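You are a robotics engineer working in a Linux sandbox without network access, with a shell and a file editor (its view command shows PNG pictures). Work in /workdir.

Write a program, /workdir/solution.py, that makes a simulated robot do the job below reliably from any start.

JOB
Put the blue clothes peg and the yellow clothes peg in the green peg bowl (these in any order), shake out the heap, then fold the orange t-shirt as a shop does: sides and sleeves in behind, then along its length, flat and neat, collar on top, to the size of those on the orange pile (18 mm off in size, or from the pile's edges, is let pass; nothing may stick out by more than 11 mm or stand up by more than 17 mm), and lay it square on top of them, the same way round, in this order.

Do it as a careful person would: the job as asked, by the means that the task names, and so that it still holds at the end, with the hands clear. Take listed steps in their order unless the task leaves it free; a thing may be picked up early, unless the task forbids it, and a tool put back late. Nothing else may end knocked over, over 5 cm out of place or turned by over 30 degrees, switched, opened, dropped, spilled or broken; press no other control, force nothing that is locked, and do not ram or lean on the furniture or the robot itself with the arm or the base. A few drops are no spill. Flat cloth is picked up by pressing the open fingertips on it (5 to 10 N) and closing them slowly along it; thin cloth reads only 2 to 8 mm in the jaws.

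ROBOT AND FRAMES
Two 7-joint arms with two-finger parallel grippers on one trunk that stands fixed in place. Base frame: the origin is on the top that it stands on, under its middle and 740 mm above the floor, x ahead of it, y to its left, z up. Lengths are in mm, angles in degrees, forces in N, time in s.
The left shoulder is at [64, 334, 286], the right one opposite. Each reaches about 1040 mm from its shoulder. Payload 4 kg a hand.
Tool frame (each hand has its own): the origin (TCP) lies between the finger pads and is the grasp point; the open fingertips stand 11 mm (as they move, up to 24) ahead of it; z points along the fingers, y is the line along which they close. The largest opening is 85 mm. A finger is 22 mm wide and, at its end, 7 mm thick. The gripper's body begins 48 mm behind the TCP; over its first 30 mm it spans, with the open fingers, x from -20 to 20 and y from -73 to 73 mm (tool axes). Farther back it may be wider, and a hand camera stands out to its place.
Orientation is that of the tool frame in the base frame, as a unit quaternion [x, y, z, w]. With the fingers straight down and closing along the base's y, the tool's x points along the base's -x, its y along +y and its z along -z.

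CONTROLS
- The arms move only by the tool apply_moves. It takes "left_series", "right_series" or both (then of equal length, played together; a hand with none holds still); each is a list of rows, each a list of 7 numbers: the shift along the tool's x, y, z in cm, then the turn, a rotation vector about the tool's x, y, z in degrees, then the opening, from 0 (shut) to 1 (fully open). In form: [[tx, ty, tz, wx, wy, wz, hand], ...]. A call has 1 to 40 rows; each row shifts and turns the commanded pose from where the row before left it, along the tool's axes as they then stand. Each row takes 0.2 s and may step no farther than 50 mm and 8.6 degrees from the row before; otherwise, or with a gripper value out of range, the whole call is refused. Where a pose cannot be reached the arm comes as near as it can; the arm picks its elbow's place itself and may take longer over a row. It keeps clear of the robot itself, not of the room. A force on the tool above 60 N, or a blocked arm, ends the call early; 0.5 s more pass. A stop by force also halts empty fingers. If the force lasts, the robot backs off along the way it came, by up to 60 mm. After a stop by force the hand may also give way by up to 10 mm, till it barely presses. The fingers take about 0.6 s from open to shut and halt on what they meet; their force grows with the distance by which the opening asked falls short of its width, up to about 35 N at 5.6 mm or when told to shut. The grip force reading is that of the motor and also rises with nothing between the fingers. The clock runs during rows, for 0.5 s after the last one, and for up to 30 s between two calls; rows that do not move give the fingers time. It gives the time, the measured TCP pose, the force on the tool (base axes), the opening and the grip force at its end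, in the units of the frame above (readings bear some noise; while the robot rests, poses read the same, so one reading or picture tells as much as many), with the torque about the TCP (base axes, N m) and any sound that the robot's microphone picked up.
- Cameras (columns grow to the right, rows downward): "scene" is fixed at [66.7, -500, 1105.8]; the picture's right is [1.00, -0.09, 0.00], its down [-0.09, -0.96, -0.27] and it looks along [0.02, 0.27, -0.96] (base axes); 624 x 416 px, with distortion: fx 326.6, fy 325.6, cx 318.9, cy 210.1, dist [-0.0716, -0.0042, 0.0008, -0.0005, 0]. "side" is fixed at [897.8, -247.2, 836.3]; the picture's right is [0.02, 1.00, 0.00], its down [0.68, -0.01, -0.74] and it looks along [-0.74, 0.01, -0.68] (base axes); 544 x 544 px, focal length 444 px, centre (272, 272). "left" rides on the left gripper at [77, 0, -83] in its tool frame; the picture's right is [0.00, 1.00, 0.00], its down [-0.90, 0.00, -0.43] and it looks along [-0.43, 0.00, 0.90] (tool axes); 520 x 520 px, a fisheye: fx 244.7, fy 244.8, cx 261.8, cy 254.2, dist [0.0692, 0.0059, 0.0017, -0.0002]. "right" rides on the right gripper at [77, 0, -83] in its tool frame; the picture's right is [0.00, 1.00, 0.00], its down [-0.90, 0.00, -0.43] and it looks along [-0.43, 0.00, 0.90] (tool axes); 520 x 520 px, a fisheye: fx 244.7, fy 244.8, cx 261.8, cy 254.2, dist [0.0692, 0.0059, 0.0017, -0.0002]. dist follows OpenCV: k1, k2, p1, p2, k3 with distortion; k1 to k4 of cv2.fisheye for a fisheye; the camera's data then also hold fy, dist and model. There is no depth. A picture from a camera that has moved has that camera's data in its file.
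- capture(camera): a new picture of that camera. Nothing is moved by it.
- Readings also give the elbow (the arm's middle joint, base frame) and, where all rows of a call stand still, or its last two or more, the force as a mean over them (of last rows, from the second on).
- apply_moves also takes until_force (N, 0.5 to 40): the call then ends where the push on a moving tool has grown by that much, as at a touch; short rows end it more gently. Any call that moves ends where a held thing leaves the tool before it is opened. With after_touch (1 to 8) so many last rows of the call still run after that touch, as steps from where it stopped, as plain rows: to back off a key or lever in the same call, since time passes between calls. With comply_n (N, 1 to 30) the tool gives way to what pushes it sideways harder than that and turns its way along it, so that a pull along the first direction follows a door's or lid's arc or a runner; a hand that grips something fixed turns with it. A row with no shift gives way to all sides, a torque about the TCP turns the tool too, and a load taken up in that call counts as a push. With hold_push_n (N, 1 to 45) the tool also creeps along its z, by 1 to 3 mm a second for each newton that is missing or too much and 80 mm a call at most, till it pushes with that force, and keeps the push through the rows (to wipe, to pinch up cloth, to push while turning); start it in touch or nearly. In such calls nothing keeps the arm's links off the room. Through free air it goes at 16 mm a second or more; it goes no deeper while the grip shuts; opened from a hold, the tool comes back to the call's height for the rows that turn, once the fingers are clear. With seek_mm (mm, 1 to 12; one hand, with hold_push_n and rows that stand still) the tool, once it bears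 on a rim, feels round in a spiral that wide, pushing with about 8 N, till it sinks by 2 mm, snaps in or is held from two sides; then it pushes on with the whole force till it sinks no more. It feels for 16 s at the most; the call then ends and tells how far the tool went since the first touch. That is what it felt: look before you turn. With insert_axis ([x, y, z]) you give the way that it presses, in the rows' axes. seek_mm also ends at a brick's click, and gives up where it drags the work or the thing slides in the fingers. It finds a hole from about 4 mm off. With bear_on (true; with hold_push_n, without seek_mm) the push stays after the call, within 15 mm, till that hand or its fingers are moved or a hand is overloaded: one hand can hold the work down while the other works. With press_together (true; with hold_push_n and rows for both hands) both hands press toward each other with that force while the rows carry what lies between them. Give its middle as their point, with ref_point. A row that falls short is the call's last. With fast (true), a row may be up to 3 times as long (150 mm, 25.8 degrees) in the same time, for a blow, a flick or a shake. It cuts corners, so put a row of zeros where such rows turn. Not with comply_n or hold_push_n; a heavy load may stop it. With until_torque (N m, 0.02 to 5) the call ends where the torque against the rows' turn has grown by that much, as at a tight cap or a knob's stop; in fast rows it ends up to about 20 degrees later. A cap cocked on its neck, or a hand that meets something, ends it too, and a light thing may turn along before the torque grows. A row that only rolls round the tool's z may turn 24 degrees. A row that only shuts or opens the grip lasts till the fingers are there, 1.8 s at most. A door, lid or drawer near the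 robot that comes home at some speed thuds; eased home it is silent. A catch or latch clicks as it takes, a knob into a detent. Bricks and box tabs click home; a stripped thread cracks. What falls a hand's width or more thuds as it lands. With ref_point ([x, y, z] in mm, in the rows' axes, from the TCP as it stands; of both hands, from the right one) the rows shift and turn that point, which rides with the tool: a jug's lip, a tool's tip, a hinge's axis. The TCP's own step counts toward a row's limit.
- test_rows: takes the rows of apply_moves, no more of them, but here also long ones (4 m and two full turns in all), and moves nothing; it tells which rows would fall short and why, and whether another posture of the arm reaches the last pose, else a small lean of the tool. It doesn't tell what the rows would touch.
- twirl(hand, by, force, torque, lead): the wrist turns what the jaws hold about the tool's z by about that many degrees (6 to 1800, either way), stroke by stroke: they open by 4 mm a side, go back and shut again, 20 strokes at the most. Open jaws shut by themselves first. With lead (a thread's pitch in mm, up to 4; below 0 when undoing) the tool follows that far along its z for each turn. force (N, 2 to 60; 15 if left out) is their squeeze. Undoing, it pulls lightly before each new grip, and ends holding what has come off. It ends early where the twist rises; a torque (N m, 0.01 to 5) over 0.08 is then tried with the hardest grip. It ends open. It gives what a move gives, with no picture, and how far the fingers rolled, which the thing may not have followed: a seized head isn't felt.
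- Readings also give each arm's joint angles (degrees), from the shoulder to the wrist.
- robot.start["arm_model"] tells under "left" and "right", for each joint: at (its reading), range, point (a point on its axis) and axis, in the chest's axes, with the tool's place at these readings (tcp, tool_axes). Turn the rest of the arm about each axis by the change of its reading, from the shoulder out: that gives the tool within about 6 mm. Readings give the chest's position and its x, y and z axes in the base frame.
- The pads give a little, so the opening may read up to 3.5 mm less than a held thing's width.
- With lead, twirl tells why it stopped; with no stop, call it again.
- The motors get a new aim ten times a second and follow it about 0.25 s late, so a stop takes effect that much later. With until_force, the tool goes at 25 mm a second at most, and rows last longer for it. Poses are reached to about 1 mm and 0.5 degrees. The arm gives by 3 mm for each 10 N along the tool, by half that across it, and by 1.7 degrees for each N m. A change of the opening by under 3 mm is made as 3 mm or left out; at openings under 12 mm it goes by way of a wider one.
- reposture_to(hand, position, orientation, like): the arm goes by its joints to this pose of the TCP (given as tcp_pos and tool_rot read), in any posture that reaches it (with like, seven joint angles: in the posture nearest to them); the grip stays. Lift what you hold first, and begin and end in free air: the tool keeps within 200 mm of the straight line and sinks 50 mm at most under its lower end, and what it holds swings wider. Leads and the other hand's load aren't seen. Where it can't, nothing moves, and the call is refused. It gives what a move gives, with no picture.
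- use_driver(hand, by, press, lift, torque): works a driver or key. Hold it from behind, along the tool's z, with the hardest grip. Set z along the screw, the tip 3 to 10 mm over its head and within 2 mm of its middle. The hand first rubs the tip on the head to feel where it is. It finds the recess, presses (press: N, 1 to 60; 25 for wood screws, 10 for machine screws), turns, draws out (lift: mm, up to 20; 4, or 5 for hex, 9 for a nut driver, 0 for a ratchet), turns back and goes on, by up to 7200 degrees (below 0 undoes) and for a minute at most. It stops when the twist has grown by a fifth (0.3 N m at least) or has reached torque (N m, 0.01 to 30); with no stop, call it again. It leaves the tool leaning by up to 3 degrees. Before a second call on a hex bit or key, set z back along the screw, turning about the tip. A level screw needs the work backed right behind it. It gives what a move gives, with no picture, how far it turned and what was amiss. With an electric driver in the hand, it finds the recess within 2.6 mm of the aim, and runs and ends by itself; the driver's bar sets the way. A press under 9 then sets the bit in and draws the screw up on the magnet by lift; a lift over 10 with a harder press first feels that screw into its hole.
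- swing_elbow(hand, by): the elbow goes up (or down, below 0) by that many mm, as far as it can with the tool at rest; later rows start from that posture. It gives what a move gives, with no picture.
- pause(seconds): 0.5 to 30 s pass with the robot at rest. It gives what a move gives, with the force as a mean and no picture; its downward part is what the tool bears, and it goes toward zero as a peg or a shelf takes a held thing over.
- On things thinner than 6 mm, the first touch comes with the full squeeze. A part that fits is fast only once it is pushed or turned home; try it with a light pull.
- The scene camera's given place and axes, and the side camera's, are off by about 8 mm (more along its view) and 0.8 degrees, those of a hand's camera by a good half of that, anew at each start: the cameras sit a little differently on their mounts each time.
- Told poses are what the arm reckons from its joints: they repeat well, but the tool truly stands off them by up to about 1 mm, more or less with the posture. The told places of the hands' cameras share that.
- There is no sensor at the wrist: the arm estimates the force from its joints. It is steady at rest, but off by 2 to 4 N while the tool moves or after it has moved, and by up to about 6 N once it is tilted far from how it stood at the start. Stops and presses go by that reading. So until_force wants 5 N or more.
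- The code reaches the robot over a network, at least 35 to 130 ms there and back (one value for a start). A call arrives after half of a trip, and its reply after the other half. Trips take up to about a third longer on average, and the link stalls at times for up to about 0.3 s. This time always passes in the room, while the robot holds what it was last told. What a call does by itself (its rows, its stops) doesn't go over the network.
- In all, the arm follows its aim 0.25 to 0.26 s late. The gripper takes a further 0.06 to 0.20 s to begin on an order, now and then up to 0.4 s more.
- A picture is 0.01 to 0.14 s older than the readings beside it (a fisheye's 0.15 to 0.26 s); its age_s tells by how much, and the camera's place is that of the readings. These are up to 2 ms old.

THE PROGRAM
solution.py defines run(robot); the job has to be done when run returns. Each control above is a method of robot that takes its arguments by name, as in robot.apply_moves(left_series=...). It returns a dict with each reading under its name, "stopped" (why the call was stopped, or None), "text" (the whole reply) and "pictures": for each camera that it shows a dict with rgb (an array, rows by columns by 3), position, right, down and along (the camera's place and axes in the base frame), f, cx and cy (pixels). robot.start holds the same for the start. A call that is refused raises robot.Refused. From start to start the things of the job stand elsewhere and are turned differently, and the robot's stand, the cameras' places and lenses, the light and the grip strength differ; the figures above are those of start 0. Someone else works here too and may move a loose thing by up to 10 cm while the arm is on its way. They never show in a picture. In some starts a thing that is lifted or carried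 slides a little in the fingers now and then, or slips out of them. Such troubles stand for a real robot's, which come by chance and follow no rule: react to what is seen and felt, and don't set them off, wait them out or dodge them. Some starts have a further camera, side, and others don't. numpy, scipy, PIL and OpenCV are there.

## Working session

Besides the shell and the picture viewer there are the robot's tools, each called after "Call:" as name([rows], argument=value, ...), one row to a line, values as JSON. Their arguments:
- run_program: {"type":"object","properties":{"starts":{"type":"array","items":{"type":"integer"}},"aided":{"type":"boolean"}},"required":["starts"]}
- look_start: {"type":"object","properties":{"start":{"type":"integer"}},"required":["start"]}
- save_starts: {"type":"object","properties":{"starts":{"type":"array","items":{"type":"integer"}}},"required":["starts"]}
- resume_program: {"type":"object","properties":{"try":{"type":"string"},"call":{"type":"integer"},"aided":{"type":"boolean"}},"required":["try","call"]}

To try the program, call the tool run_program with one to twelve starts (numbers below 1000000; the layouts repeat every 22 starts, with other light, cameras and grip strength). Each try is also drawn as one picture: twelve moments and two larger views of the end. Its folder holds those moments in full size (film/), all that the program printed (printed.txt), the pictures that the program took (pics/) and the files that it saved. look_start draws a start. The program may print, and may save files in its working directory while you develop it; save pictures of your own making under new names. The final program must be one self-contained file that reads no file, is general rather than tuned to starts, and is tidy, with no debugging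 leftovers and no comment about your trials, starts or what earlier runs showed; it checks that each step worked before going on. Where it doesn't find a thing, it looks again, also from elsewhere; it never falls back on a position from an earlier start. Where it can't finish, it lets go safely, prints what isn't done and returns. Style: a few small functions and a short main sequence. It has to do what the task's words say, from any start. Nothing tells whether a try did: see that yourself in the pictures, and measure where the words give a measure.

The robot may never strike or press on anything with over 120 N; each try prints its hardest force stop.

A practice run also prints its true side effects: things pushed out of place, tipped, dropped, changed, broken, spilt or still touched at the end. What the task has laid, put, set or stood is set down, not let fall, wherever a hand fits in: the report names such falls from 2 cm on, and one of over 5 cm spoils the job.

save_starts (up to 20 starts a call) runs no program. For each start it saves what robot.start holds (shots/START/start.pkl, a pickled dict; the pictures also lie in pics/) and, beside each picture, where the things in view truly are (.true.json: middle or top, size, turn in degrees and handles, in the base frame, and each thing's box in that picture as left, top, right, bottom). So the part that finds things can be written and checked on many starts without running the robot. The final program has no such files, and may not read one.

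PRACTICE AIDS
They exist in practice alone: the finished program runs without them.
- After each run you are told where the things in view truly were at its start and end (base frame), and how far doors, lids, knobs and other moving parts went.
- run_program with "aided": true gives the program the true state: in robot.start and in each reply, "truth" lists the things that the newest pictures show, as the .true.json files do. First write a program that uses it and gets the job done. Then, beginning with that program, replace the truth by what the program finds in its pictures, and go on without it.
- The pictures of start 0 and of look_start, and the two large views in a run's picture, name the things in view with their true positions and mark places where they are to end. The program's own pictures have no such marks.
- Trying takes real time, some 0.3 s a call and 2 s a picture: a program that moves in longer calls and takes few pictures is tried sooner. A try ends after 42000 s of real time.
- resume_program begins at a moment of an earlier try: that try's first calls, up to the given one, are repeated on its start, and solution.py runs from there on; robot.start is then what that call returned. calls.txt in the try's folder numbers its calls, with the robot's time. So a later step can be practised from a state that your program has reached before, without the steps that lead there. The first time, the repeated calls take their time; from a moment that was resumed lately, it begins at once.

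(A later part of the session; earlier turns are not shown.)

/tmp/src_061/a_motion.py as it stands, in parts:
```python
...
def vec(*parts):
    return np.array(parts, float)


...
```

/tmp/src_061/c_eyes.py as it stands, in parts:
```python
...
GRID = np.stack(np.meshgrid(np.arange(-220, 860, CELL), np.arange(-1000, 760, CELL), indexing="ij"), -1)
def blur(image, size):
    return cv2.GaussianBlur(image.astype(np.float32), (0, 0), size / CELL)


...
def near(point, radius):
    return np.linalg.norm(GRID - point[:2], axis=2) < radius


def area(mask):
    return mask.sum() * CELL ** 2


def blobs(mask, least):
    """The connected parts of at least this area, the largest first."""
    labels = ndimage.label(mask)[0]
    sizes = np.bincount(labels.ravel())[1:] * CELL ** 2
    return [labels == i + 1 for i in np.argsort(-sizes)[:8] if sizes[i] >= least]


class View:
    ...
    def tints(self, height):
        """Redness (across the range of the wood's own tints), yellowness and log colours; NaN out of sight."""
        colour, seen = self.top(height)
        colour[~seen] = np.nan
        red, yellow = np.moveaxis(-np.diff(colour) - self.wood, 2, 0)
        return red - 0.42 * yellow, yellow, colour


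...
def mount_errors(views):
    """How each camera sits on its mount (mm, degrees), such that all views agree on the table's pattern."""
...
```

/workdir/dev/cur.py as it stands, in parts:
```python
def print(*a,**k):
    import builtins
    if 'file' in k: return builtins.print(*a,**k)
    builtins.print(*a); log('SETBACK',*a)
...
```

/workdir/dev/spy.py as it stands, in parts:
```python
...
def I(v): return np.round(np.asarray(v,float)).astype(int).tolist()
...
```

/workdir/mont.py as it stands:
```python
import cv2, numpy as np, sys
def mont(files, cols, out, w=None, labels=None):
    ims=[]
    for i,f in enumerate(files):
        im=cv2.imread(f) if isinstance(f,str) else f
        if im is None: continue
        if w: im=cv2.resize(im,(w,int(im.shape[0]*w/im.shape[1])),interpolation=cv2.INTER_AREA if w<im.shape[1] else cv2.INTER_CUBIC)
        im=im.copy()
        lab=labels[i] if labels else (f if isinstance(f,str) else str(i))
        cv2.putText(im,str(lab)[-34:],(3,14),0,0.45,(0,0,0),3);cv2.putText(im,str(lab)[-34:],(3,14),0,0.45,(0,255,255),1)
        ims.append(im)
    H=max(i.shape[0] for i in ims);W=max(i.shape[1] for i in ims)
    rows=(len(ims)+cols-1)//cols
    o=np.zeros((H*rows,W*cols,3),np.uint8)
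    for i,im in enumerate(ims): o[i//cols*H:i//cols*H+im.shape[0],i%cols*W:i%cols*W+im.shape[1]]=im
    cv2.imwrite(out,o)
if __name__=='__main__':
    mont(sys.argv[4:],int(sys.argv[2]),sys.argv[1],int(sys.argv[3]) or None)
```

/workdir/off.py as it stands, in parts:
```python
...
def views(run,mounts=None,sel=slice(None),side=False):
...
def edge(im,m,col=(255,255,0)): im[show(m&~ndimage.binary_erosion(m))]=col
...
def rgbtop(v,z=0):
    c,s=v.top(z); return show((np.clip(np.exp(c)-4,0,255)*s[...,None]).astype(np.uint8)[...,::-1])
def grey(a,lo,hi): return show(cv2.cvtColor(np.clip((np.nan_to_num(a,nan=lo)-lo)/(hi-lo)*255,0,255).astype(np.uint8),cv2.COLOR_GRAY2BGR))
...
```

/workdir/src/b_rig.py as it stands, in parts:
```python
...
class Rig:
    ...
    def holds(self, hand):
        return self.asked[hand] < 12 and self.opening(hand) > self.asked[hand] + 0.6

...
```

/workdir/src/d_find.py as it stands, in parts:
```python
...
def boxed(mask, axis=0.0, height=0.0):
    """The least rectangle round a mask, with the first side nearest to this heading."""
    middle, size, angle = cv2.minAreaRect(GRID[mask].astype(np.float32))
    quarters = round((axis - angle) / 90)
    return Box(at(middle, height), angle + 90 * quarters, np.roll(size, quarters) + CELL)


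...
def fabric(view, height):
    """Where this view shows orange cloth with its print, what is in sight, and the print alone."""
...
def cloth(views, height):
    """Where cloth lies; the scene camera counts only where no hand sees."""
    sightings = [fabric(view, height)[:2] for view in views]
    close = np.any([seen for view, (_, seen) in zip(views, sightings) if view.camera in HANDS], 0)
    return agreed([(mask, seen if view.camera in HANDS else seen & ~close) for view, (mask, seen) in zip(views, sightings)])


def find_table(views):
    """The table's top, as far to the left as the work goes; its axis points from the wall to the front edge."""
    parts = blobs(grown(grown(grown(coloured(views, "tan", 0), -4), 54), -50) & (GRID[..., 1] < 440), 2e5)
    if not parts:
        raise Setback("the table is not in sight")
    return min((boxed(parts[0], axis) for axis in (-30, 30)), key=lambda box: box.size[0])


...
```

```bash
cd /workdir && cat src/g_spread.py src/h_fold.py src/i_main.py
```

```text
# ---------------------------------------------------------------- shaking out

SHIRT = vec(472, 346)


class Bench(namedtuple("Bench", "free hem axis far")):
    """Where the shirt is worked: the free cells, the place and heading for its hem, and how far out it may be flung."""

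    def point(self, short):
        return self.hem - short * toward(self.axis)


def extremity(mask, direction):
    """A place to pinch just inside the point that lies farthest this way."""
    cells = GRID[mask]
    return at(cells[np.linalg.norm(cells - cells[np.argmax(cells @ toward(direction)[:2])], axis=1) < 30].mean(0), 0)


def hem_heading(mask):
    """The heading toward the hem, if that shows as a straight edge with square corners."""
    cells, fills = GRID[mask], {}
    for direction in range(0, 360, 3):
        along, across = (cells @ turn(UP, direction)[:2, :2]).T
        end = across[along > along.max() - 110]
        if np.ptp(end) < 1.1 * SHIRT[1] and np.ptp(along) > 220:
            fills[direction] = len(end) * CELL ** 2 / 110 / max(np.ptp(end), SHIRT[1])
    if max(fills.values(), default=0) > 0.87:
        return max(fills, key=fills.get)


def outline(mask, axis, least=0):
    """The box along the straight sides of the shirt, from the hem to the collar; the outer side may hang out of sight."""
    frame = Box(vec(0, 0, 0), axis, None)
    along, across = frame.local(GRID[mask]).T
    marks = along.min() + np.linspace(0.1, 0.53, 20) * np.ptp(along)
    sides = np.array([np.percentile(across[np.abs(along - mark) < 5], [0, 100]) for mark in marks])
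    sides[:, 1] = np.maximum(sides[:, 1], sides[:, 0] + least)
    slope, offset = np.polyfit(marks, sides.mean(1), 1)
    frame = Box(frame.point(0, offset), axis + np.degrees(slope), None)
    along, across = frame.local(GRID[mask]).T
    hem, collar = np.percentile(along[np.abs(across) < 80], [0.1, 99.9])
    return Box(frame.point((hem + collar) / 2, 0), frame.axis, vec(collar - hem, np.median(np.diff(sides))))


def lies_flat(mask, shirt, free):
    """Whether the body shows in its full size, with both shoulders, as far as it lies on the table."""
    along, across = np.moveaxis(shirt.local(GRID), 2, 0)
    body = shirt.holds(GRID, -12) & (along + 0.45 * np.abs(across) < shirt.size[0] / 2 - 8) & (along < shirt.size[0] / 2 - 25)
    return (np.abs(shirt.size - SHIRT) < 20).all() and area(body & grown(free, -10) & ~mask) < 300


def laying(run, height):
    """Distances from the end, heights and leans of a back swing that lands the low end first, and of the draw after it."""
    return [(run, height, 25), (run + 145, height, 38), (run + 145, height, 38), (run + 145, height - 75, 38),
            (run + 95, height - 175, 35), (45, 45, 5), (0, 12, 0)]


def lay_down(rig, ways):
    carry(rig, part(ways, 0, -5), 149)
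    carry(rig, part(ways, -5, -3))
    rig.go(part(ways, -3))


def drawing_out(bench, yaw, run):
    """The way on which one hand lays the hanging shirt out along the table."""
    end, rot = bench.point(30), aim(yaw, -90)
    way = [touching(bench.point(30 + short), z, turn(toward(bench.axis + 90), 1.3 * lean) @ rot) for short, z, lean in laying(run, 630)]
    return way + [touching(end, 18, rot, 36, 3), touching(end, 65, rot, 50, 2), touching(end, 200, rot, 50)]


def trail(rig, bench, point, facing):
    """Lifts the shirt by one pinch, shakes it and draws it out."""
    bars = descent(Bar(point, point[2], facing, 0), 45) + [Bar(point, point[2] + 200, facing, 0)]
    hand, way = rig.one([[bar_end(bar, 1, half_turn) for bar in bars] + drawing_out(bench, yaw, run)
                         for yaw, run in ((0, 480), (-60, 480), (60, 480), (-60, 250)) for half_turn in (0, 180)])
    ways = pinch(rig, {hand: way})
    carry(rig, part(ways, 0, 2), 70)
    shake(rig, [hand], 90 * UP, 2)
    lay_down(rig, part(ways, 2))


def fling(rig, grip, routes, widest):
    """Lifts the shirt by two pinches to the start of a route, draws it taut, shakes it and lays it behind the hands."""
    def whole(route):
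        rise = [Bar(*[a + share * (b - a) for a, b in zip(grip, route[0])])._replace(height=height * route[0].height)
                for share, height in ((0, 0.25), (0.25, 0.6), (0.5, 0.8), (0.75, 0.95))]
        return descent(grip) + rise + route + letting_go(route[-1], 0)

    ways = pinch(rig, begin_bars(rig, [whole(route) for route in routes]))
    carry(rig, part(ways, 0, 5), 70)
    ways = widened(part(ways, 4), stretch(rig, widest) - grip.half - 8)
    rig.go(part(ways, 0, 1))
    shake(rig, HANDS, 70 * unit(routes[0][-1].middle - routes[0][0].middle) + 40 * UP, 2)
    lay_down(rig, part(ways, 1))


def by_a_corner(rig, bench, mask, variety=0):
    """Takes the corner that points to the nearer arm, or one so many degrees farther round."""
    middle = at(GRID[mask].mean(0), 0)
    foot = rig.chain["left" if middle[1] > 200 else "right"].foot
    handy = mask & grown(bench.free, -30) & near(foot, 760) & ~near(foot, 115) & ~near(vec(0, 0), 190)
    if not handy.any():
        raise Setback("the shirt is out of reach")
    direction = heading(foot - middle) + variety
    trail(rig, bench, extremity(handy, direction), direction - 90)


def by_the_end(rig, bench, mask):
    trail(rig, bench, extremity(mask, bench.axis + 180), bench.axis - 90)


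def fling_inward(rig, bench, first, second, drop):
    """Lays the shirt toward the robot, so that what hung lowest, this far below the hands, lies farthest out."""
    grip = bar_on(first, second, 0)
    hang = Bar(vec(bench.far, -330, 0), drop + 70, 0, grip.half, -17)
    run = min(bench.far - 170, 320)
    end = Bar(hang.middle - vec(run, 0, 0), 18, 0, grip.half)
    fling(rig, grip, [[hang, hang._replace(height=drop, rows=2), end._replace(height=max(18, drop - run - 10)), end]], 640)


def by_both_ends(rig, bench, mask):
    fling_inward(rig, bench, extremity(mask, bench.axis + 180), extremity(mask, bench.axis), 330)


def by_the_sleeves(rig, bench, mask):
    tip = extremity(mask, 0)
    other = max((extremity(mask, direction) for direction in (100, -100)), key=lambda p: np.linalg.norm(p - tip))
    fling_inward(rig, bench, tip, other, 400)


def by_the_hem(rig, bench, mask, turn_over=False):
    """Swings the collar out behind the hands and draws the hem to its place."""
    hem = bench.axis + wrapped(hem_heading(mask) - bench.axis)
    along = GRID @ toward(hem)[:2]
    grip = bar_on(*[extremity(mask & (along > along[mask].max() - 110), hem + side) for side in (40, -40)], hem)
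    routes = [[Bar(bench.point(short), z, bench.axis + spin, grip.half, -lean if spin else lean) for short, z, lean in laying(250, 515)]
              for spin in ((180, -180) if turn_over else (0, 180, -180))]
    fling(rig, grip, routes, 420)


def next_hold(bench, mask, flat, done):
    """How to take the shirt up next, given its shape and the holds so far (None after one that failed)."""
    if hem_heading(mask) is not None and [hold for hold in done if hold][-4:].count(by_the_hem) < (4 if flat else 2):
        return by_the_hem
    if done[-1:] in ([by_a_corner], [by_the_end]):
        return by_both_ends if np.ptp(GRID[mask] @ toward(bench.axis)[:2]) > 495 or done[-2:] == [by_the_end] * 2 else by_the_end
    return by_the_sleeves if done[-1:] == [by_both_ends] else by_a_corner


def see_shirt(eyes, bench):
    views = eyes.look({"left": bench.point(150), "right": bench.point(520)}) + [eyes.snap("scene")]
    return eyes.find("shirt", lambda seen: find_shirt(seen, bench.free), views)


def retrieve(rig, bench):
    """After a setback, lays out on the table what still hangs from a hand."""
    bearers = [hand for hand in HANDS if rig.holds(hand) and rig.tip(hand)[2] > 60][-1:]
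    open_hands(rig, [hand for hand in HANDS if hand not in bearers])
    if bearers:
        hand, way = rig.one([drawing_out(bench, yaw, run) for run in (480, 250) for yaw in (0, -90, 90, 180)], bearers)
        lay_down(rig, {hand: way})


def shake_out(rig, eyes, bench):
    """Works the shirt until it lies flat, print up, in its place; returns its outline."""
    done = []
    while len(done) < 24:
        mask, mark = see_shirt(eyes, bench)
        hem = hem_heading(mask)
        shirt = None if hem is None else outline(mask, hem - 180, SHIRT[1])
        flat = shirt is not None and lies_flat(mask, shirt, bench.free)
        if flat and area(mark) > 800 and abs(hem - bench.axis) < 12 and abs(shirt.local(bench.point(220))[1]) < 40:
            return shirt
        hold = next_hold(bench, mask, flat, done)
        manner = {by_a_corner: [150 * done.count(hold)], by_the_hem: [flat and area(mark) <= 800]}.get(hold, [])
        done.append(hold)
        try:
            hold(rig, bench, mask, *manner)
        except Setback as setback:
            print("Taking the shirt anew:", setback)
            done.append(None)
            retrieve(rig, bench)
    raise Setback("the shirt does not come to lie flat")


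# ---------------------------------------------------------------- folding

ROLL = 13.0


def tuck(rig, shirt, offset):
    """Lifts the shirt along a line so far from its middle and lets the side beyond it fall in behind.

    The line runs in a little toward the shoulder, which spreads again when the shirt hangs folded.
    """
    side = np.sign(offset)
    out = toward(shirt.axis + 90 * side)
    grip = bar_on(shirt.point(28 - shirt.size[0] / 2, offset + 4 * side), shirt.point(shirt.size[0] / 2 - 42, offset - 11 * side), heading(out))
    held = grip._replace(half=grip.half + 4)
    down = held._replace(middle=held.middle + 12 * out, height=7, rows=2)
    route = [held._replace(middle=held.middle - 165 * out, height=175), held._replace(height=25), down]
    ways = pinch(rig, begin_bars(rig, [descent(grip) + route + letting_go(down, 8 * out)]))
    carry(rig, part(ways, 0, 3), 40)
    rig.go(part(ways, 3))


def see_folded(eyes, bench, axis, width, slack):
    """The outline of the shirt, which should be about this wide and have nothing beyond its left side."""
    mask, mark = see_shirt(eyes, bench)
    shirt = outline(mask, axis)
    beyond = mask & (shirt.local(GRID)[..., 1] > shirt.size[1] / 2 + 9)
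    if abs(shirt.size[1] - width) > slack or abs(shirt.size[0] - SHIRT[0] - 10) > 20 or area(beyond) > 150 or area(mark) < 800:
        raise Setback("a side has not folded in neatly")
    return shirt, mask


def fold_sides(rig, eyes, bench, shirt, width):
    """Folds both sides and sleeves in behind; returns the outline of the strip."""
    tuck(rig, shirt, (width - ROLL) / 2)
    shirt, _ = see_folded(eyes, bench, shirt.axis, (width + SHIRT[1]) / 2, 22)
    tuck(rig, shirt, shirt.size[1] / 2 - width + ROLL)
    strip, mask = see_folded(eyes, bench, shirt.axis, width, 9)
    if area(mask & ~strip.holds(GRID, 9)) > 150:
        raise Setback("a sleeve sticks out")
    return strip


def lay_on_pile(rig, strip, pile):
    """Lifts the strip across its middle, so that it hangs folded, tips it over the pile's edge and draws it on."""
    grip = Bar(strip.point(3, 0), 0, strip.axis + 180, 54, 0, 16)
    facing = grip.facing + wrapped(pile.axis - grip.facing)
    held = grip._replace(half=55, splay=22)
    route = [grip._replace(height=90), held._replace(middle=grip.middle + vec(40, -20, 0), height=260),
             held._replace(middle=grip.middle + vec(90, -30, 0), height=290, facing=(grip.facing + facing) / 2),
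             held._replace(middle=grip.middle + vec(70, 0, 0), height=310, facing=facing, lean=20)]
    arc = (-150, 250), (-140, 200), (-65, 190), (10, 150), (55, 95), (74, 36)
    route += [held._replace(middle=pile.point(along, 4), height=pile.middle[2] + height, facing=facing, lean=30) for along, height in arc]
    route.append(Bar(pile.point(103, 4), pile.middle[2] + 22, facing, grip.half + 3, 25, 13))
    ways = pinch(rig, begin_bars(rig, [descent(grip, 50) + route + letting_go(route[-1], 8 * toward(facing))]))
    carry(rig, part(ways, 0, 4))
    carry(rig, part(ways, 4, -3), 44)
    rig.go(part(ways, -3))


def pat(rig, point, floor):
    """Presses a bump down with both fingertips."""
    hand, way = rig.one([[touching(point, z, aim(yaw, -90), 24) for z in (200, point[2] + 8, floor, 200)] for yaw in (0, 90, -90)])
    rig.go({hand: way[:1]})
    rig.move({hand: way[1:2]}, pace=5, until_force=8)
    rig.go({hand: way[2:]})


def check_stack(rig, eyes, pile):
    """Pats the shirt flat where it needs that, and makes sure that it lies square on the pile."""
    for pats in range(3):
        views = eyes.look_at(pile.middle)
        stack = find_pile(views, near(pile.middle, 250))
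        if stack is None or stack.middle[2] < pile.middle[2] + 10:
            raise Setback("the shirt does not lie folded on the pile")
        points = relief(views, stack._replace(middle=at(stack.middle, pile.middle[2]), size=stack.size - 30))
        rise = np.ptp(np.percentile(points[:, 2], [50, 99])) if len(points) else 0
        if rise < 11 or pats == 2:
            break
        pat(rig, points[points[:, 2].argmax()], pile.middle[2] + 8)
    edges = np.abs(pile.local(stack.middle)) + np.abs(stack.size - pile.size - 10) / 2
    loose = blobs(cloth(views, stack.middle[2] - 7) & near(pile.middle, 250), 0)[0] & ~stack.holds(GRID, 13)
    if edges.max() > 14 or abs(wrapped(stack.axis - pile.axis)) > 6 or area(loose) > 100 or rise > 16:
        raise Setback("the shirt does not lie neatly on the pile")


def clear_pile(rig, eyes, bench, pile):
    """Takes the shirt off the pile, if it lies there."""
    points = relief(eyes.look_at(pile.middle), pile._replace(size=pile.size - 60))
    raised = points[points[:, 2] > pile.middle[2] + 16]
    if len(raised) > 60:
        corner = raised[np.argmax(raised @ toward(pile.axis - 120))]
        trail(rig, bench, at(corner, pile.middle[2] + 6), pile.axis)


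# ---------------------------------------------------------------- the job

def make_room(rig, eyes, pile):
    """Finds a place to spread the shirt, beside the board or where that stood; returns it and the pile as it then stands."""
    foot = rig.chain["right"].foot
    far = min(GRID[eyes.top & (np.abs(GRID[..., 1] - foot[1]) < 5)][:, 0].max() - 60, 670)
    hem, axis = at(pile.point(20, -288), 0), pile.axis + 34
    if np.linalg.norm(hem - rig.chain["left"].foot) > 680:
        pile = slide_board(rig, eyes, pile, Box(np.maximum(pile.middle, (340, 312, 0)), 0, pile.size))
        hem = vec(np.clip(far - 115, 257, 345), pile.middle[1] - 160, 0)
        axis = heading(hem - vec(max(hem[0], foot[0] + 235), foot[1], 0))
    return Bench(eyes.top & ~pile.holds(GRID, 15), hem, axis, far), pile


def stack_shirt(rig, eyes, bench, pile, attempts=4):
    """Shakes the shirt out, folds it and lays it on the pile; begins anew where the result is not neat."""
    for left in reversed(range(attempts)):
        shirt = shake_out(rig, eyes, bench)
        try:
            strip = fold_sides(rig, eyes, bench, shirt, pile.size[1] - 3)
            pile = eyes.find("pile", lambda views: find_pile(views, near(pile.middle, 300)), eyes.look_at(pile.middle))
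            lay_on_pile(rig, strip, pile)
            return check_stack(rig, eyes, pile)
        except Setback as setback:
            if not left:
                raise
            print("Folding anew:", setback)
            retrieve(rig, bench)
            clear_pile(rig, eyes, bench, pile)


def run(robot):
    rig = Rig(robot)
    undone = ["the pegs are not in the bowl", "the shirt is not folded neatly on the pile"]
    try:
        eyes = Eyes(rig)
        home = eyes.find("pile", lambda views: find_pile(views, eyes.top), eyes.latest)
        stow_pegs(rig, eyes)
        undone.pop(0)
        bench, pile = make_room(rig, eyes, home)
        try:
            stack_shirt(rig, eyes, bench, pile)
            undone = ["the board is not back in its place"]
        finally:
            retrieve(rig, bench)
            slide_board(rig, eyes, pile, home)
    except (Setback, robot.Refused) as trouble:
        open_hands(rig, HANDS)
        print(f"Not done: {' and '.join(undone)} ({trouble}).")
```

```bash
cd /workdir && cat off.py; cat mx.sh sm.sh lb.sh rs.sh; cat dev/all.py; cat dev/lab.py; ls runs | tail -20; ls runs/066_start27 runs/066_start27/pics
```

```text
import pickle,glob,time
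for f in sorted(glob.glob('/workdir/src/*.py')): exec(open(f).read())
class Fake:
    Refused=KeyError
    def __init__(s,n=0): s.start=pickle.load(open(f'/workdir/shots/{n}/start.pkl','rb'))
def I(v): return np.round(np.asarray(v,float)).astype(int).tolist()
import cam, json, os
from mont import mont
def views(run,mounts=None,sel=slice(None),side=False):
    d=f'/workdir/runs/{run}'; n=int(run.split('start')[1])
    if mounts is None:
        mounts={c:np.zeros(6) for c in ('left','right','scene','side')}
        if os.path.exists(d+'/mounts.json'): mounts.update({k:np.array(v) for k,v in json.load(open(d+'/mounts.json')).items()})
    rig=Rig(Fake(n%22)); caps=[json.loads(l) for l in open(d+'/caps.jsonl')]
    F=sorted(glob.glob(d+'/pics/*.png')); k=len(F)-len(caps); out=[]
    for i,f in list(enumerate(F))[sel]:
        c=f[:-4].split('_')[-1]
        if c=='side' and not side: continue
        if i>=k: rig.state=caps[i-k]
        v=View(cam.load(f),c,mounts,rig.body(c)); v.file=f; v.state=rig.state; out.append(v)
    return out
def px(p): return (int(round(GRID.shape[1]-1-(p[1]-GRID[0,0,1])/CELL)),int(round(GRID.shape[0]-1-(p[0]-GRID[0,0,0])/CELL)))
def poly(im,P,col=(0,255,0),closed=True): cv2.polylines(im,[np.array([px(p) for p in P])],closed,col,1,cv2.LINE_AA)
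def edge(im,m,col=(255,255,0)): im[show(m&~ndimage.binary_erosion(m))]=col
def show(im):  # x up, y left
    return np.ascontiguousarray(im[::-1,::-1])
def rgbtop(v,z=0):
    c,s=v.top(z); return show((np.clip(np.exp(c)-4,0,255)*s[...,None]).astype(np.uint8)[...,::-1])
def grey(a,lo,hi): return show(cv2.cvtColor(np.clip((np.nan_to_num(a,nan=lo)-lo)/(hi-lo)*255,0,255).astype(np.uint8),cv2.COLOR_GRAY2BGR))
class Mock(Fake):
    """kinematics only"""
    def __init__(s,n=0):
        Fake.__init__(s,n); s.s={k:v for k,v in s.start.items() if k!='pictures'}; s.s['stopped']=None; s.rig=Rig(s); s.t=0
    def put(s,h,q):
        p,R,_,_=s.rig.chain[h].place(q); s.s=dict(s.s); s.s[h+'_tcp_pos']=p[0].tolist(); s.s[h+'_tool_rot']=Rotation.from_matrix(R[0]).as_quat().tolist(); s.s[h+'_joint angles']=np.degrees(q[0]).tolist()
    def apply_moves(s,**k):
        for h in HANDS:
            if h+'_series' in k:
                s.rig.state=s.s; p,R,q=s.rig.pos(h),s.rig.rot(h),s.rig.joints(h)
                for r in k[h+'_series'][:2 if 'until_force' in k and len(k)>2 else None]:
                    p=p+R@vec(*r[:3])*10; R=R@Rotation.from_rotvec(np.radians(r[3:6])).as_matrix(); q,_=s.rig.chain[h].solve(q,p,R,5)
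                s.put(h,q); s.s[h+'_opening']=max(r[6]*85,3); n=len(k[h+'_series'])
        s.t+=n*.2+.5; return s.s
    def reposture_to(s,hand,position,orientation,like): s.put(hand,np.radians([like])); s.t+=6; return s.s
    def swing_elbow(s,hand,by): print('(swing)',end=''); return s.s
    def pause(s,seconds): return s.s
def why(rig,hand,plan,others=None):
    ch=rig.chain[hand]
    if plan.posture is None: print('   no posture'); return
    q=plan.posture[None]; pos,rot=sampled(plan.way); out=[]
    for k in range(len(pos)):
        q,m=ch.solve(q,pos[k],rot[k],3); o=None if others is None else others[min(k,len(others)-1)]
        out.append((rig.room(hand,q,o)[0][0] if m[0]<6 else -m[0]/20,k/8,m[0],rig.room(hand,q,None)[0][0],I(np.degrees(q[0])),I(pos[k]),I(100*rot[k][:,2])))
    w=min(out); print('   %s room %.2f at leg %.2f miss %.0f alone %.2f q%s p%s z%s'%(hand,*w))
_begin=Rig.begin
VERB=[0.5]
def begin_v(self,plans):
    for h,p in plans.items():
        if p.room<VERB[0]: why(self,h,p,plans[OTHER[h]].track if len(plans)>1 else self.standing(OTHER[h]))
    return _begin(self,plans)
Rig.begin=begin_v
def mock(n=0):
    rig=Rig(Mock(n)); rig.stand_aside('right'); rig.stand_aside('left'); return rig
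def attempt_(name,f,*a):
    rig=a[0]; t=rig.robot.t; c=time.time(); print(name)
    try: f(*a); print('  ok sim %.1f cpu %.1f'%(rig.robot.t-t,time.time()-c))
    except Setback as e: print('  SETBACK',e)
#!/bin/bash
# mx.sh eN [run whose calibration to embed]
cd /workdir; (cat src/*.py dev/spy.py dev/util.py; [ -n "$2" ] && echo "MOUNTS=$(cat runs/$2/mounts.json)" && echo "TABLE=$(cat runs/$2/table.json)" && echo "BENCH=$(cat runs/$2/bench.json)"; cat dev/$1.py) > solution.py; python3 -m py_compile solution.py; date
#!/bin/bash
cd /workdir; date; for r in runs/$1_*; do echo -n "== $r: "; grep "STEP\|SETB\|RELIEF\|METRIC\|Trace\|REFUSED" $r/log.txt | sed 's/STEP //; s/METRIC  //; s/, /,/g; s/by_a_corner/C/; s/by_the_end/E/; s/by_both_ends/D/; s/by_the_sleeves/S/; s/by_the_hem/H/; s/push_board/pb/; s/take_peg/peg/; s/lay_on_pile/lay/; s/check_stack//' | cut -c1-200 | tr '\n' ' '; echo; done; rm -f pics/t.png; python3 mont.py pics/t.png ${2:-6} ${3:-280} runs/$1_*/end*.png
#!/bin/bash
# lb.sh RUN < body
cd /workdir; (cat dev/lab.py; cat) > dev/cur.py; ./mx.sh cur $1
#!/bin/bash
cd /workdir; r=$(ls -d runs/* | tail -1); echo $r; date; grep -v "plan \|captu\|pause\|TRUE\|,400\] o\|,399\] o" $r/log.txt | sed 's/ q\[[^]]*\]//g; s/ open [0-9.]*//' | cut -c1-190 | tail -${1:-30}; python3 mont.py pics/t.png ${2:-4} 350 $(ls $r/s[0-9]*.png $r/end*.png 2>/dev/null)

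def print(*a,**k):
    import builtins
    if 'file' in k: return builtins.print(*a,**k)
    builtins.print(*a); log('SETBACK',*a)
for _n in ('pat','clear_pile','push_board','take_peg','check_stack'): named(_n)
_relief=relief
NEND=[0]
def relief(views,box):
    p=_relief(views,box); log('RELIEF',len(p),I(np.percentile(p[:,2],[1,10,50,90,99,100])) if len(p) else '', I(p[p[:,2].argmax()]) if len(p) else '')
    NEND[0]+=1
    try: metrics(); close_two(views,f'end{NEND[0]}')
    except Exception: log(traceback.format_exc())
    return p
_mr=make_room
def make_room(rig,eyes,pile):
    keep(eyes); b,p=_mr(rig,eyes,pile); log('BENCH',I(b.hem),b.axis,b.far,'pile',B(p)); json.dump([b.hem.tolist(),b.axis,b.far,p.middle.tolist(),p.axis,p.size.tolist(),pile.middle.tolist()],open('bench.json','w')); return b,p
_run=run
@guarded
def run(robot):
    spy=Spy(robot); SPY.append(spy); _run(spy); tell(spy)

def close_two(V,name):
    T=SPY[0].things; p=T['folded orange t-shirt']; b=Box(at(p['centre'],0),p['yaw']-90,vec(244,215)); t=T['orange t-shirt']
    a,c=np.meshgrid(np.arange(150,-150,-.8),np.arange(140,-140,-.8),indexing='ij'); P=b.point(a[...,None],c[...,None])+76*UP
    L,R=[cv2.remap(v.rgb,*v.pixels(P),cv2.INTER_CUBIC) for v in V[:2]]; R=R*L[100:250,165:185].mean((0,1))/R[100:250,165:185].mean((0,1))
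    im=np.where((c>0)[...,None],L,R); im=np.ascontiguousarray((im+1.2*(im-cv2.GaussianBlur(im,(0,0),8))).clip(0,255).astype(np.uint8)[...,::-1])
    px=lambda a,c:(int((140-c)/.8),int((150-a)/.8))
    cv2.rectangle(im,px(122,107.5),px(-122,-107.5),(0,255,0),1)
    for q in t['corners']: cv2.circle(im,px(*b.local(vec(*q))),3,(255,0,0),-1)
    for q,l in zip(t['own_corners']+[t['neck']],'hHSsN'): u,w=px(*b.local(vec(*q))); cv2.putText(im,l,(u-5,w+5),0,.5,(0,0,0),2)
    cv2.putText(im,f"top {t['top_z']}",(5,370),0,.55,(0,0,0),2); cv2.imwrite(name+'.png',im)

def sheet(V,box,z,name):
    """composite of both hand views over a box, fold end up"""
    t=SPY[0].things['orange t-shirt']; b=box._replace(middle=at(box.middle,0))
    a,c=np.meshgrid(np.arange(150,-150,-.8),np.arange(140,-140,-.8),indexing='ij'); P=b.point(a[...,None],c[...,None])+z*UP
    L,R=[cv2.remap(v.rgb,*v.pixels(P),cv2.INTER_CUBIC) for v in V[:2]]; R=R*L[100:250,165:185].mean((0,1))/R[100:250,165:185].mean((0,1))
    im=np.where((P[...,1]>b.middle[1])[...,None],L,R); im=np.ascontiguousarray((im+1.2*(im-cv2.GaussianBlur(im,(0,0),8))).clip(0,255).astype(np.uint8)[...,::-1])
    px=lambda a,c:(int((140-c)/.8),int((150-a)/.8))
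    cv2.rectangle(im,px(122,107.5),px(-122,-107.5),(0,255,0),1)
    for q in t['corners']: cv2.circle(im,px(*b.local(vec(*q))),3,(255,0,0),-1)
    for q,l in zip(t['own_corners']+[t['neck']],'hHSsN'): u,w=px(*b.local(vec(*q))); cv2.putText(im,l,(u-5,w+5),0,.5,(0,0,0),2)
    cv2.putText(im,f"top {t['top_z']}",(5,370),0,.55,(0,0,0),2); cv2.imwrite(name+'.png',im)
    p=relief(V,Box(at(b.middle,z-27),b.axis,vec(200,180))); log('RELIEF',I(np.percentile(p[:,2],[1,10,50,90,99])),I(b.local(p[p[:,2].argmax()])))
NS=[0]
def side(rig):
    im=rig.robot.capture(camera='side')['pictures']['side']; m=(rig.tip('left')+rig.tip('right'))/2; m[2]/=2
    u,v=[int(np.clip(x,130,414)) for x in View.pixels(type('V',(),{'picture':im,'pose':lambda s:(vec(*im['position']),np.array([im[n] for n in('right','down','along')]))})(),m)]
    NS[0]+=1; cv2.imwrite(f's{NS[0]:02d}.png',im['rgb'][v-130:v+130,u-130:u+130,::-1])
S20=Box(vec(330,-58,0),-90.6,vec(490,203))
def trial(robot,strip,along,half,splay,stages,cuts=(),opening=50,after=None,drift=8,pace=44):
    rig,spy,eyes,pile,bench=resumed(robot)
    grip = Bar(strip.point(along, 0), 0, strip.axis + 180, half, 0, splay)
    facing = grip.facing + wrapped(pile.axis + 1 - grip.facing)
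    def over(along, height, lean, splay, half):
        return Bar(pile.point(along, 0), pile.middle[2] + height, facing, half, lean, splay)
    s,h=stages[0][3:5]
    route = [grip._replace(height=90), grip._replace(middle=grip.middle + vec(40, -20, 0), height=260, splay=s, half=h),
             Bar(grip.middle + vec(90, -30, 0), 290, (grip.facing + facing) / 2, h, 0, s),
             Bar(grip.middle + vec(70, 0, 0), 310, facing, h, 20, s)]+[over(*a) for a in stages]
    ways = pinch(rig, begin_bars(rig, [descent(grip, opening) + route + letting_go(route[-1], drift * toward(facing))]))
    marks=sorted({0,4,4+len(stages),*cuts})
    for a,b in zip(marks,marks[1:]):
        carry(rig,part(ways,a,b),pace if a>4 else 44)
        if b in cuts: side(rig)
    rig.go(part(ways, -3))
    def see(name):
        V=eyes.look_at(pile.middle); p=spy.things['folded orange t-shirt']; sheet(V,Box(vec(*p['centre']),p['yaw']-90,None),76,name); metrics()
    see('end1')
    if after: after(rig,pile); see('end2')
057_start17
058_start17
059_start17
060_start17
061_start13
061_start14
061_start15
061_start18
061_start20
061_start23
062_start20
063_start20
064_start20
065_start20
066_start22
066_start24
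066_start27
066_start29
066_start30
066_start37
runs/066_start27:
calls.txt
caps.jsonl
film
film.png
log.txt
pics
printed.txt
solution.py
texts.txt

runs/066_start27/pics:
000_left.json
000_left.png
000_right.json
000_right.png
000_scene.json
000_scene.png
000_side.json
000_side.png
006_left.json
006_left.png
007_right.json
007_right.png
008_scene.json
008_scene.png
013_left.json
013_left.png
014_right.json
014_right.png
015_scene.json
015_scene.png
020_left.json
020_left.png
021_right.json
021_right.png
022_scene.json
022_scene.png
027_left.json
027_left.png
028_right.json
028_right.png
029_scene.json
029_scene.png
```

View /workdir/start0/pics/000_side.png

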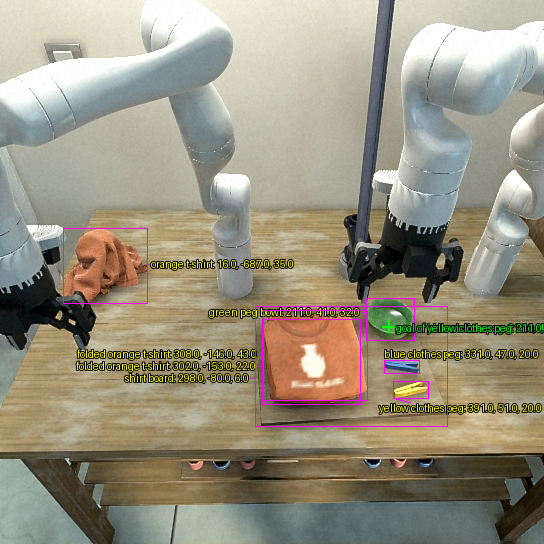

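```bash
cd /workdir && cat > t21.py <<'EOF'
exec(open('/workdir/off.py').read())
V=views('066_start27')
print([v.file[-13:] for v in V])
L=V[3:9]
m=V[0].mounts; m.update(mount_errors([V[0],V[1]]+L)); print({k:np.round(v,1) for k,v in m.items()})
table=find_table(V[:2]+L); top=table.holds(GRID,10)
ims=[]
for part in blobs(cloth(L,40)&top,25000):
    box=boxed(part); print(box, area(part)/box.size.prod())
    for v in L:
        _,seen,white=fabric(v,40); print(v.camera, seen[part].mean(), area(white&part))
for i,v in enumerate(L):
    im=rgbtop(v,40); edge(im,cloth(L,40)); cv2.imwrite(f'/tmp/p{i}.png',im)
EOF
./py t21.py; python3 mont.py pics/t.png 3 520 /tmp/p[0-5].png
```

```text
['/000_left.png', '000_right.png', '000_scene.png', '/006_left.png', '007_right.png', '008_scene.png', '/013_left.png', '014_right.png', '015_scene.png', '/020_left.png', '021_right.png', '022_scene.png', '/027_left.png', '028_right.png', '029_scene.png']
{'left': array([ 2.4,  3.1, -8.2,  0.3, -0.3,  0.4]), 'right': array([-2.1, -1. ,  2.9, -0.2,  0. ,  0.3]), 'scene': array([ 0.9,  3.4, -2.2, -0.1, -0.7,  0.1]), 'side': array([0., 0., 0., 0., 0., 0.])}
Box(middle=array([ 296.99996948, -239.99998474,    0.        ]), axis=0.0, size=array([235.99996948, 213.99996948])) 0.7356251010271015
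left 0.7712101636520241 24.0
right 0.1429801894918174 0.0
scene 0.8741386735572783 100.0
left 1.0 0.0
right 1.0 40.0
scene 0.0 0.0
```

View /workdir/pics/t.png

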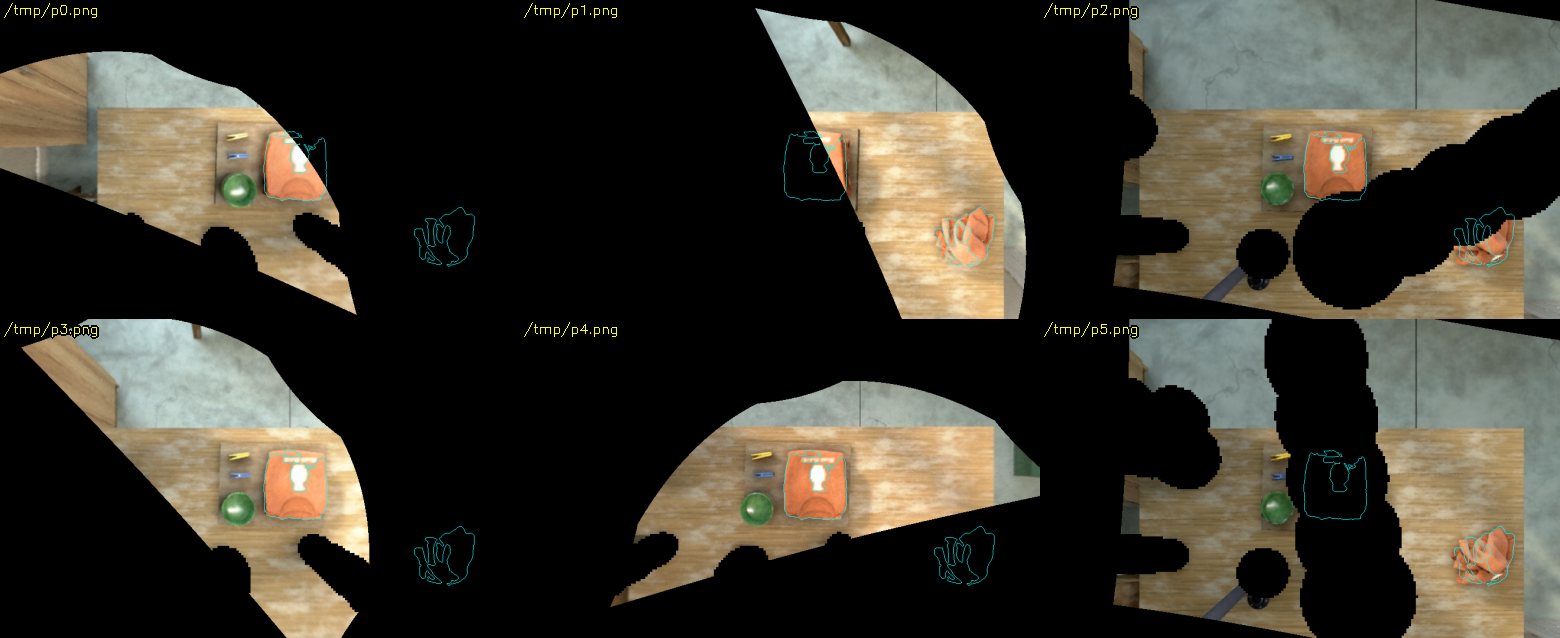

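```bash
cd /workdir && cat >> t21.py <<'EOF'
for i,v in enumerate(L):
    red,yel,col=v.tints(40)
    print(i,v.camera,np.round(v.wood,2))
    for p in [(380,-300),(390,-200),(300,-180),(230,-240),(100,-700),(30,-730),(250,-480),(200,-600),(150,-560)]:
        m=near(vec(*p),8); print('   ',p,np.round(np.nanmean(red[m]),2),np.round(np.nanmean(yel[m]),2),I(np.nan_to_num(np.exp(np.nanmean(col[m],0))-4)))
    cv2.imwrite(f'/tmp/p{i}.png',grey(red,-0.1,0.5)[150:520,300:880])
    cv2.imwrite(f'/tmp/q{i}.png',rgbtop(v,40)[150:520,300:880])
EOF
./py t21.py 2>/dev/null | tail -60; python3 mont.py pics/t.png 4 440 /tmp/p[0134].png /tmp/q[0134].png
```

```text
0 left [0.14 0.29]
    (380, -300) nan nan [0, 0, 0]
    (390, -200) 0.2 0.01 [249, 176, 130]
    (300, -180) 0.24 0.04 [247, 166, 119]
    (230, -240) 0.29 0.11 [236, 146, 96]
    (100, -700) nan nan [0, 0, 0]
    (30, -730) nan nan [0, 0, 0]
    (250, -480) nan nan [0, 0, 0]
    (200, -600) nan nan [0, 0, 0]
    (150, -560) nan nan [0, 0, 0]
1 right [0.16 0.28]
    (380, -300) 0.14 0.04 [253, 183, 131]
    (390, -200) nan nan [0, 0, 0]
    (300, -180) nan nan [0, 0, 0]
    (230, -240) nan nan [0, 0, 0]
    (100, -700) 0.37 0.14 [207, 114, 73]
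    (30, -730) 0.03 -0.01 [254, 210, 158]
    (250, -480) -0.03 -0.04 [239, 213, 167]
    (200, -600) -0.03 -0.05 [240, 216, 171]
    (150, -560) 0.01 0.04 [219, 181, 130]
2 scene [0.13 0.31]
    (380, -300) 0.19 -0.0 [229, 165, 120]
    (390, -200) 0.18 -0.03 [218, 162, 121]
    (300, -180) 0.32 0.12 [192, 115, 73]
    (230, -240) 0.33 0.23 [167, 94, 53]
    (100, -700) nan nan [0, 0, 0]
    (30, -730) 0.31 0.08 [203, 125, 83]
    (250, -480) nan nan [0, 0, 0]
    (200, -600) nan nan [0, 0, 0]
    (150, -560) nan nan [0, 0, 0]
3 left [0.13 0.27]
    (380, -300) -0.04 -0.15 [255, 248, 220]
    (390, -200) 0.21 0.06 [246, 169, 121]
    (300, -180) 0.26 0.11 [249, 160, 108]
    (230, -240) 0.3 0.2 [243, 144, 89]
    (100, -700) nan nan [0, 0, 0]
    (30, -730) nan nan [0, 0, 0]
    (250, -480) nan nan [0, 0, 0]
    (200, -600) nan nan [0, 0, 0]
    (150, -560) nan nan [0, 0, 0]
4 right [0.18 0.3 ]
    (380, -300) 0.03 -0.07 [254, 211, 168]
    (390, -200) 0.22 0.04 [231, 153, 108]
    (300, -180) 0.3 0.13 [231, 134, 87]
    (230, -240) 0.32 0.22 [219, 120, 70]
    (100, -700) nan nan [0, 0, 0]
    (30, -730) nan nan [0, 0, 0]
    (250, -480) 0.0 -0.01 [232, 195, 146]
    (200, -600) 0.01 0.02 [229, 188, 137]
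    (150, -560) nan nan [0, 0, 0]
5 scene [0.13 0.29]
    (380, -300) nan nan [0, 0, 0]
    (390, -200) nan nan [0, 0, 0]
    (300, -180) nan nan [0, 0, 0]
    (230, -240) nan nan [0, 0, 0]
    (100, -700) 0.35 0.15 [186, 107, 67]
    (30, -730) 0.3 0.09 [206, 128, 86]
    (250, -480) 0.01 -0.06 [192, 172, 135]
    (200, -600) 0.0 -0.12 [202, 187, 156]
    (150, -560) 0.02 0.06 [182, 154, 106]
```

View /workdir/pics/t.png

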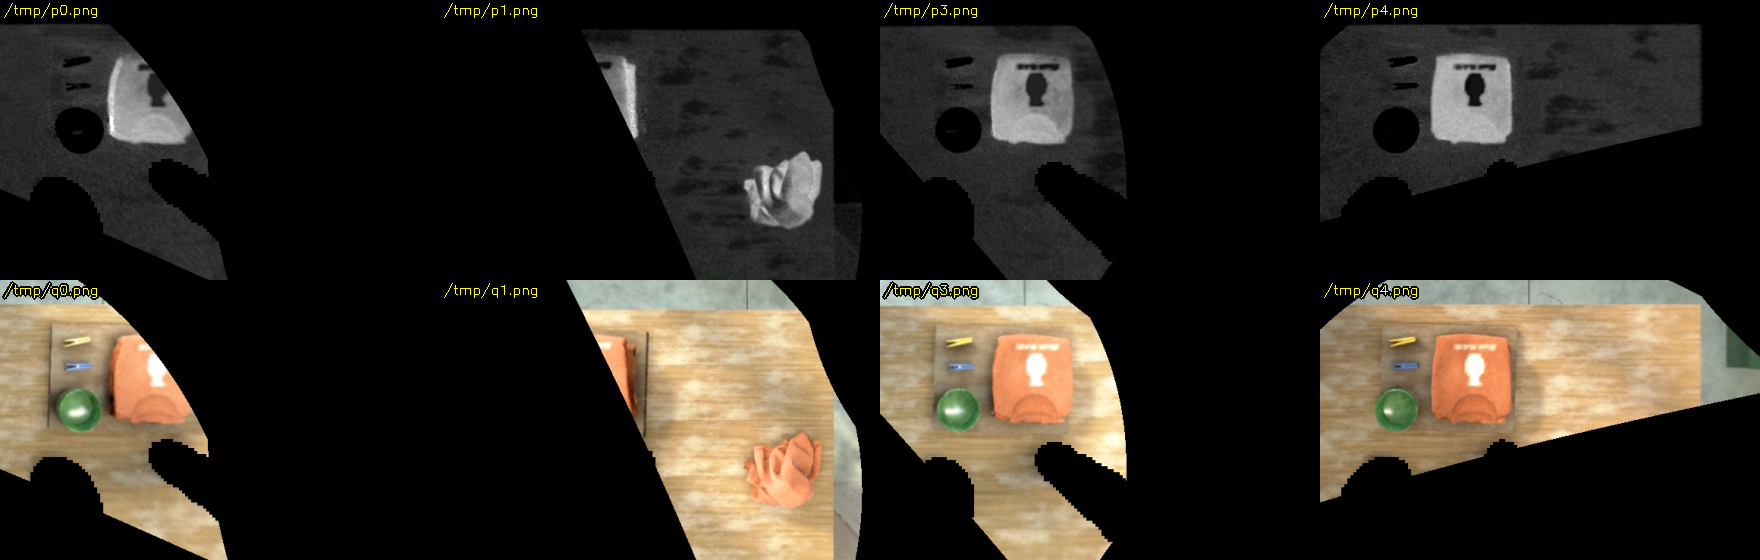

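```bash
cd /workdir && cat > t22.py <<'EOF'
exec(open('/workdir/off.py').read())
import sys
k=0
for r in sorted(glob.glob('runs/06[16]_*')):
    try: V=views(r[5:],sel=slice(0,10))
    except Exception as e: print(r,e); continue
    if not V: continue
    H=np.zeros((200,256))
    tb=find_table(V); top=tb.holds(GRID,-20)
    for v in V:
        red,yel,col=v.tints(20); red=blur(red,1.5); R=np.exp(blur(col[...,0],1.5))-4
        ok=np.isfinite(red)&top
        H+=np.histogram2d(red[ok],R[ok],bins=[200,256],range=[(-.3,.7),(0,256)])[0]
    im=cv2.applyColorMap((np.log1p(H)/np.log1p(H).max()*255).astype(np.uint8)[::-1],cv2.COLORMAP_JET); im=cv2.resize(im,None,fx=2,fy=2)
    cv2.polylines(im,[np.array([(2*x,int(400-(y+.3)*400)) for x,y in ((0,.16),(200,.16),(240,.12),(255,.05))])],False,(255,255,255),1)
    cv2.imwrite(f'/tmp/h_{r[5:]}.png',im)
EOF
rm -f /tmp/h_*; ./py t22.py; python3 mont.py pics/t.png 4 420 /tmp/h_*
```

```text
(no output)
```

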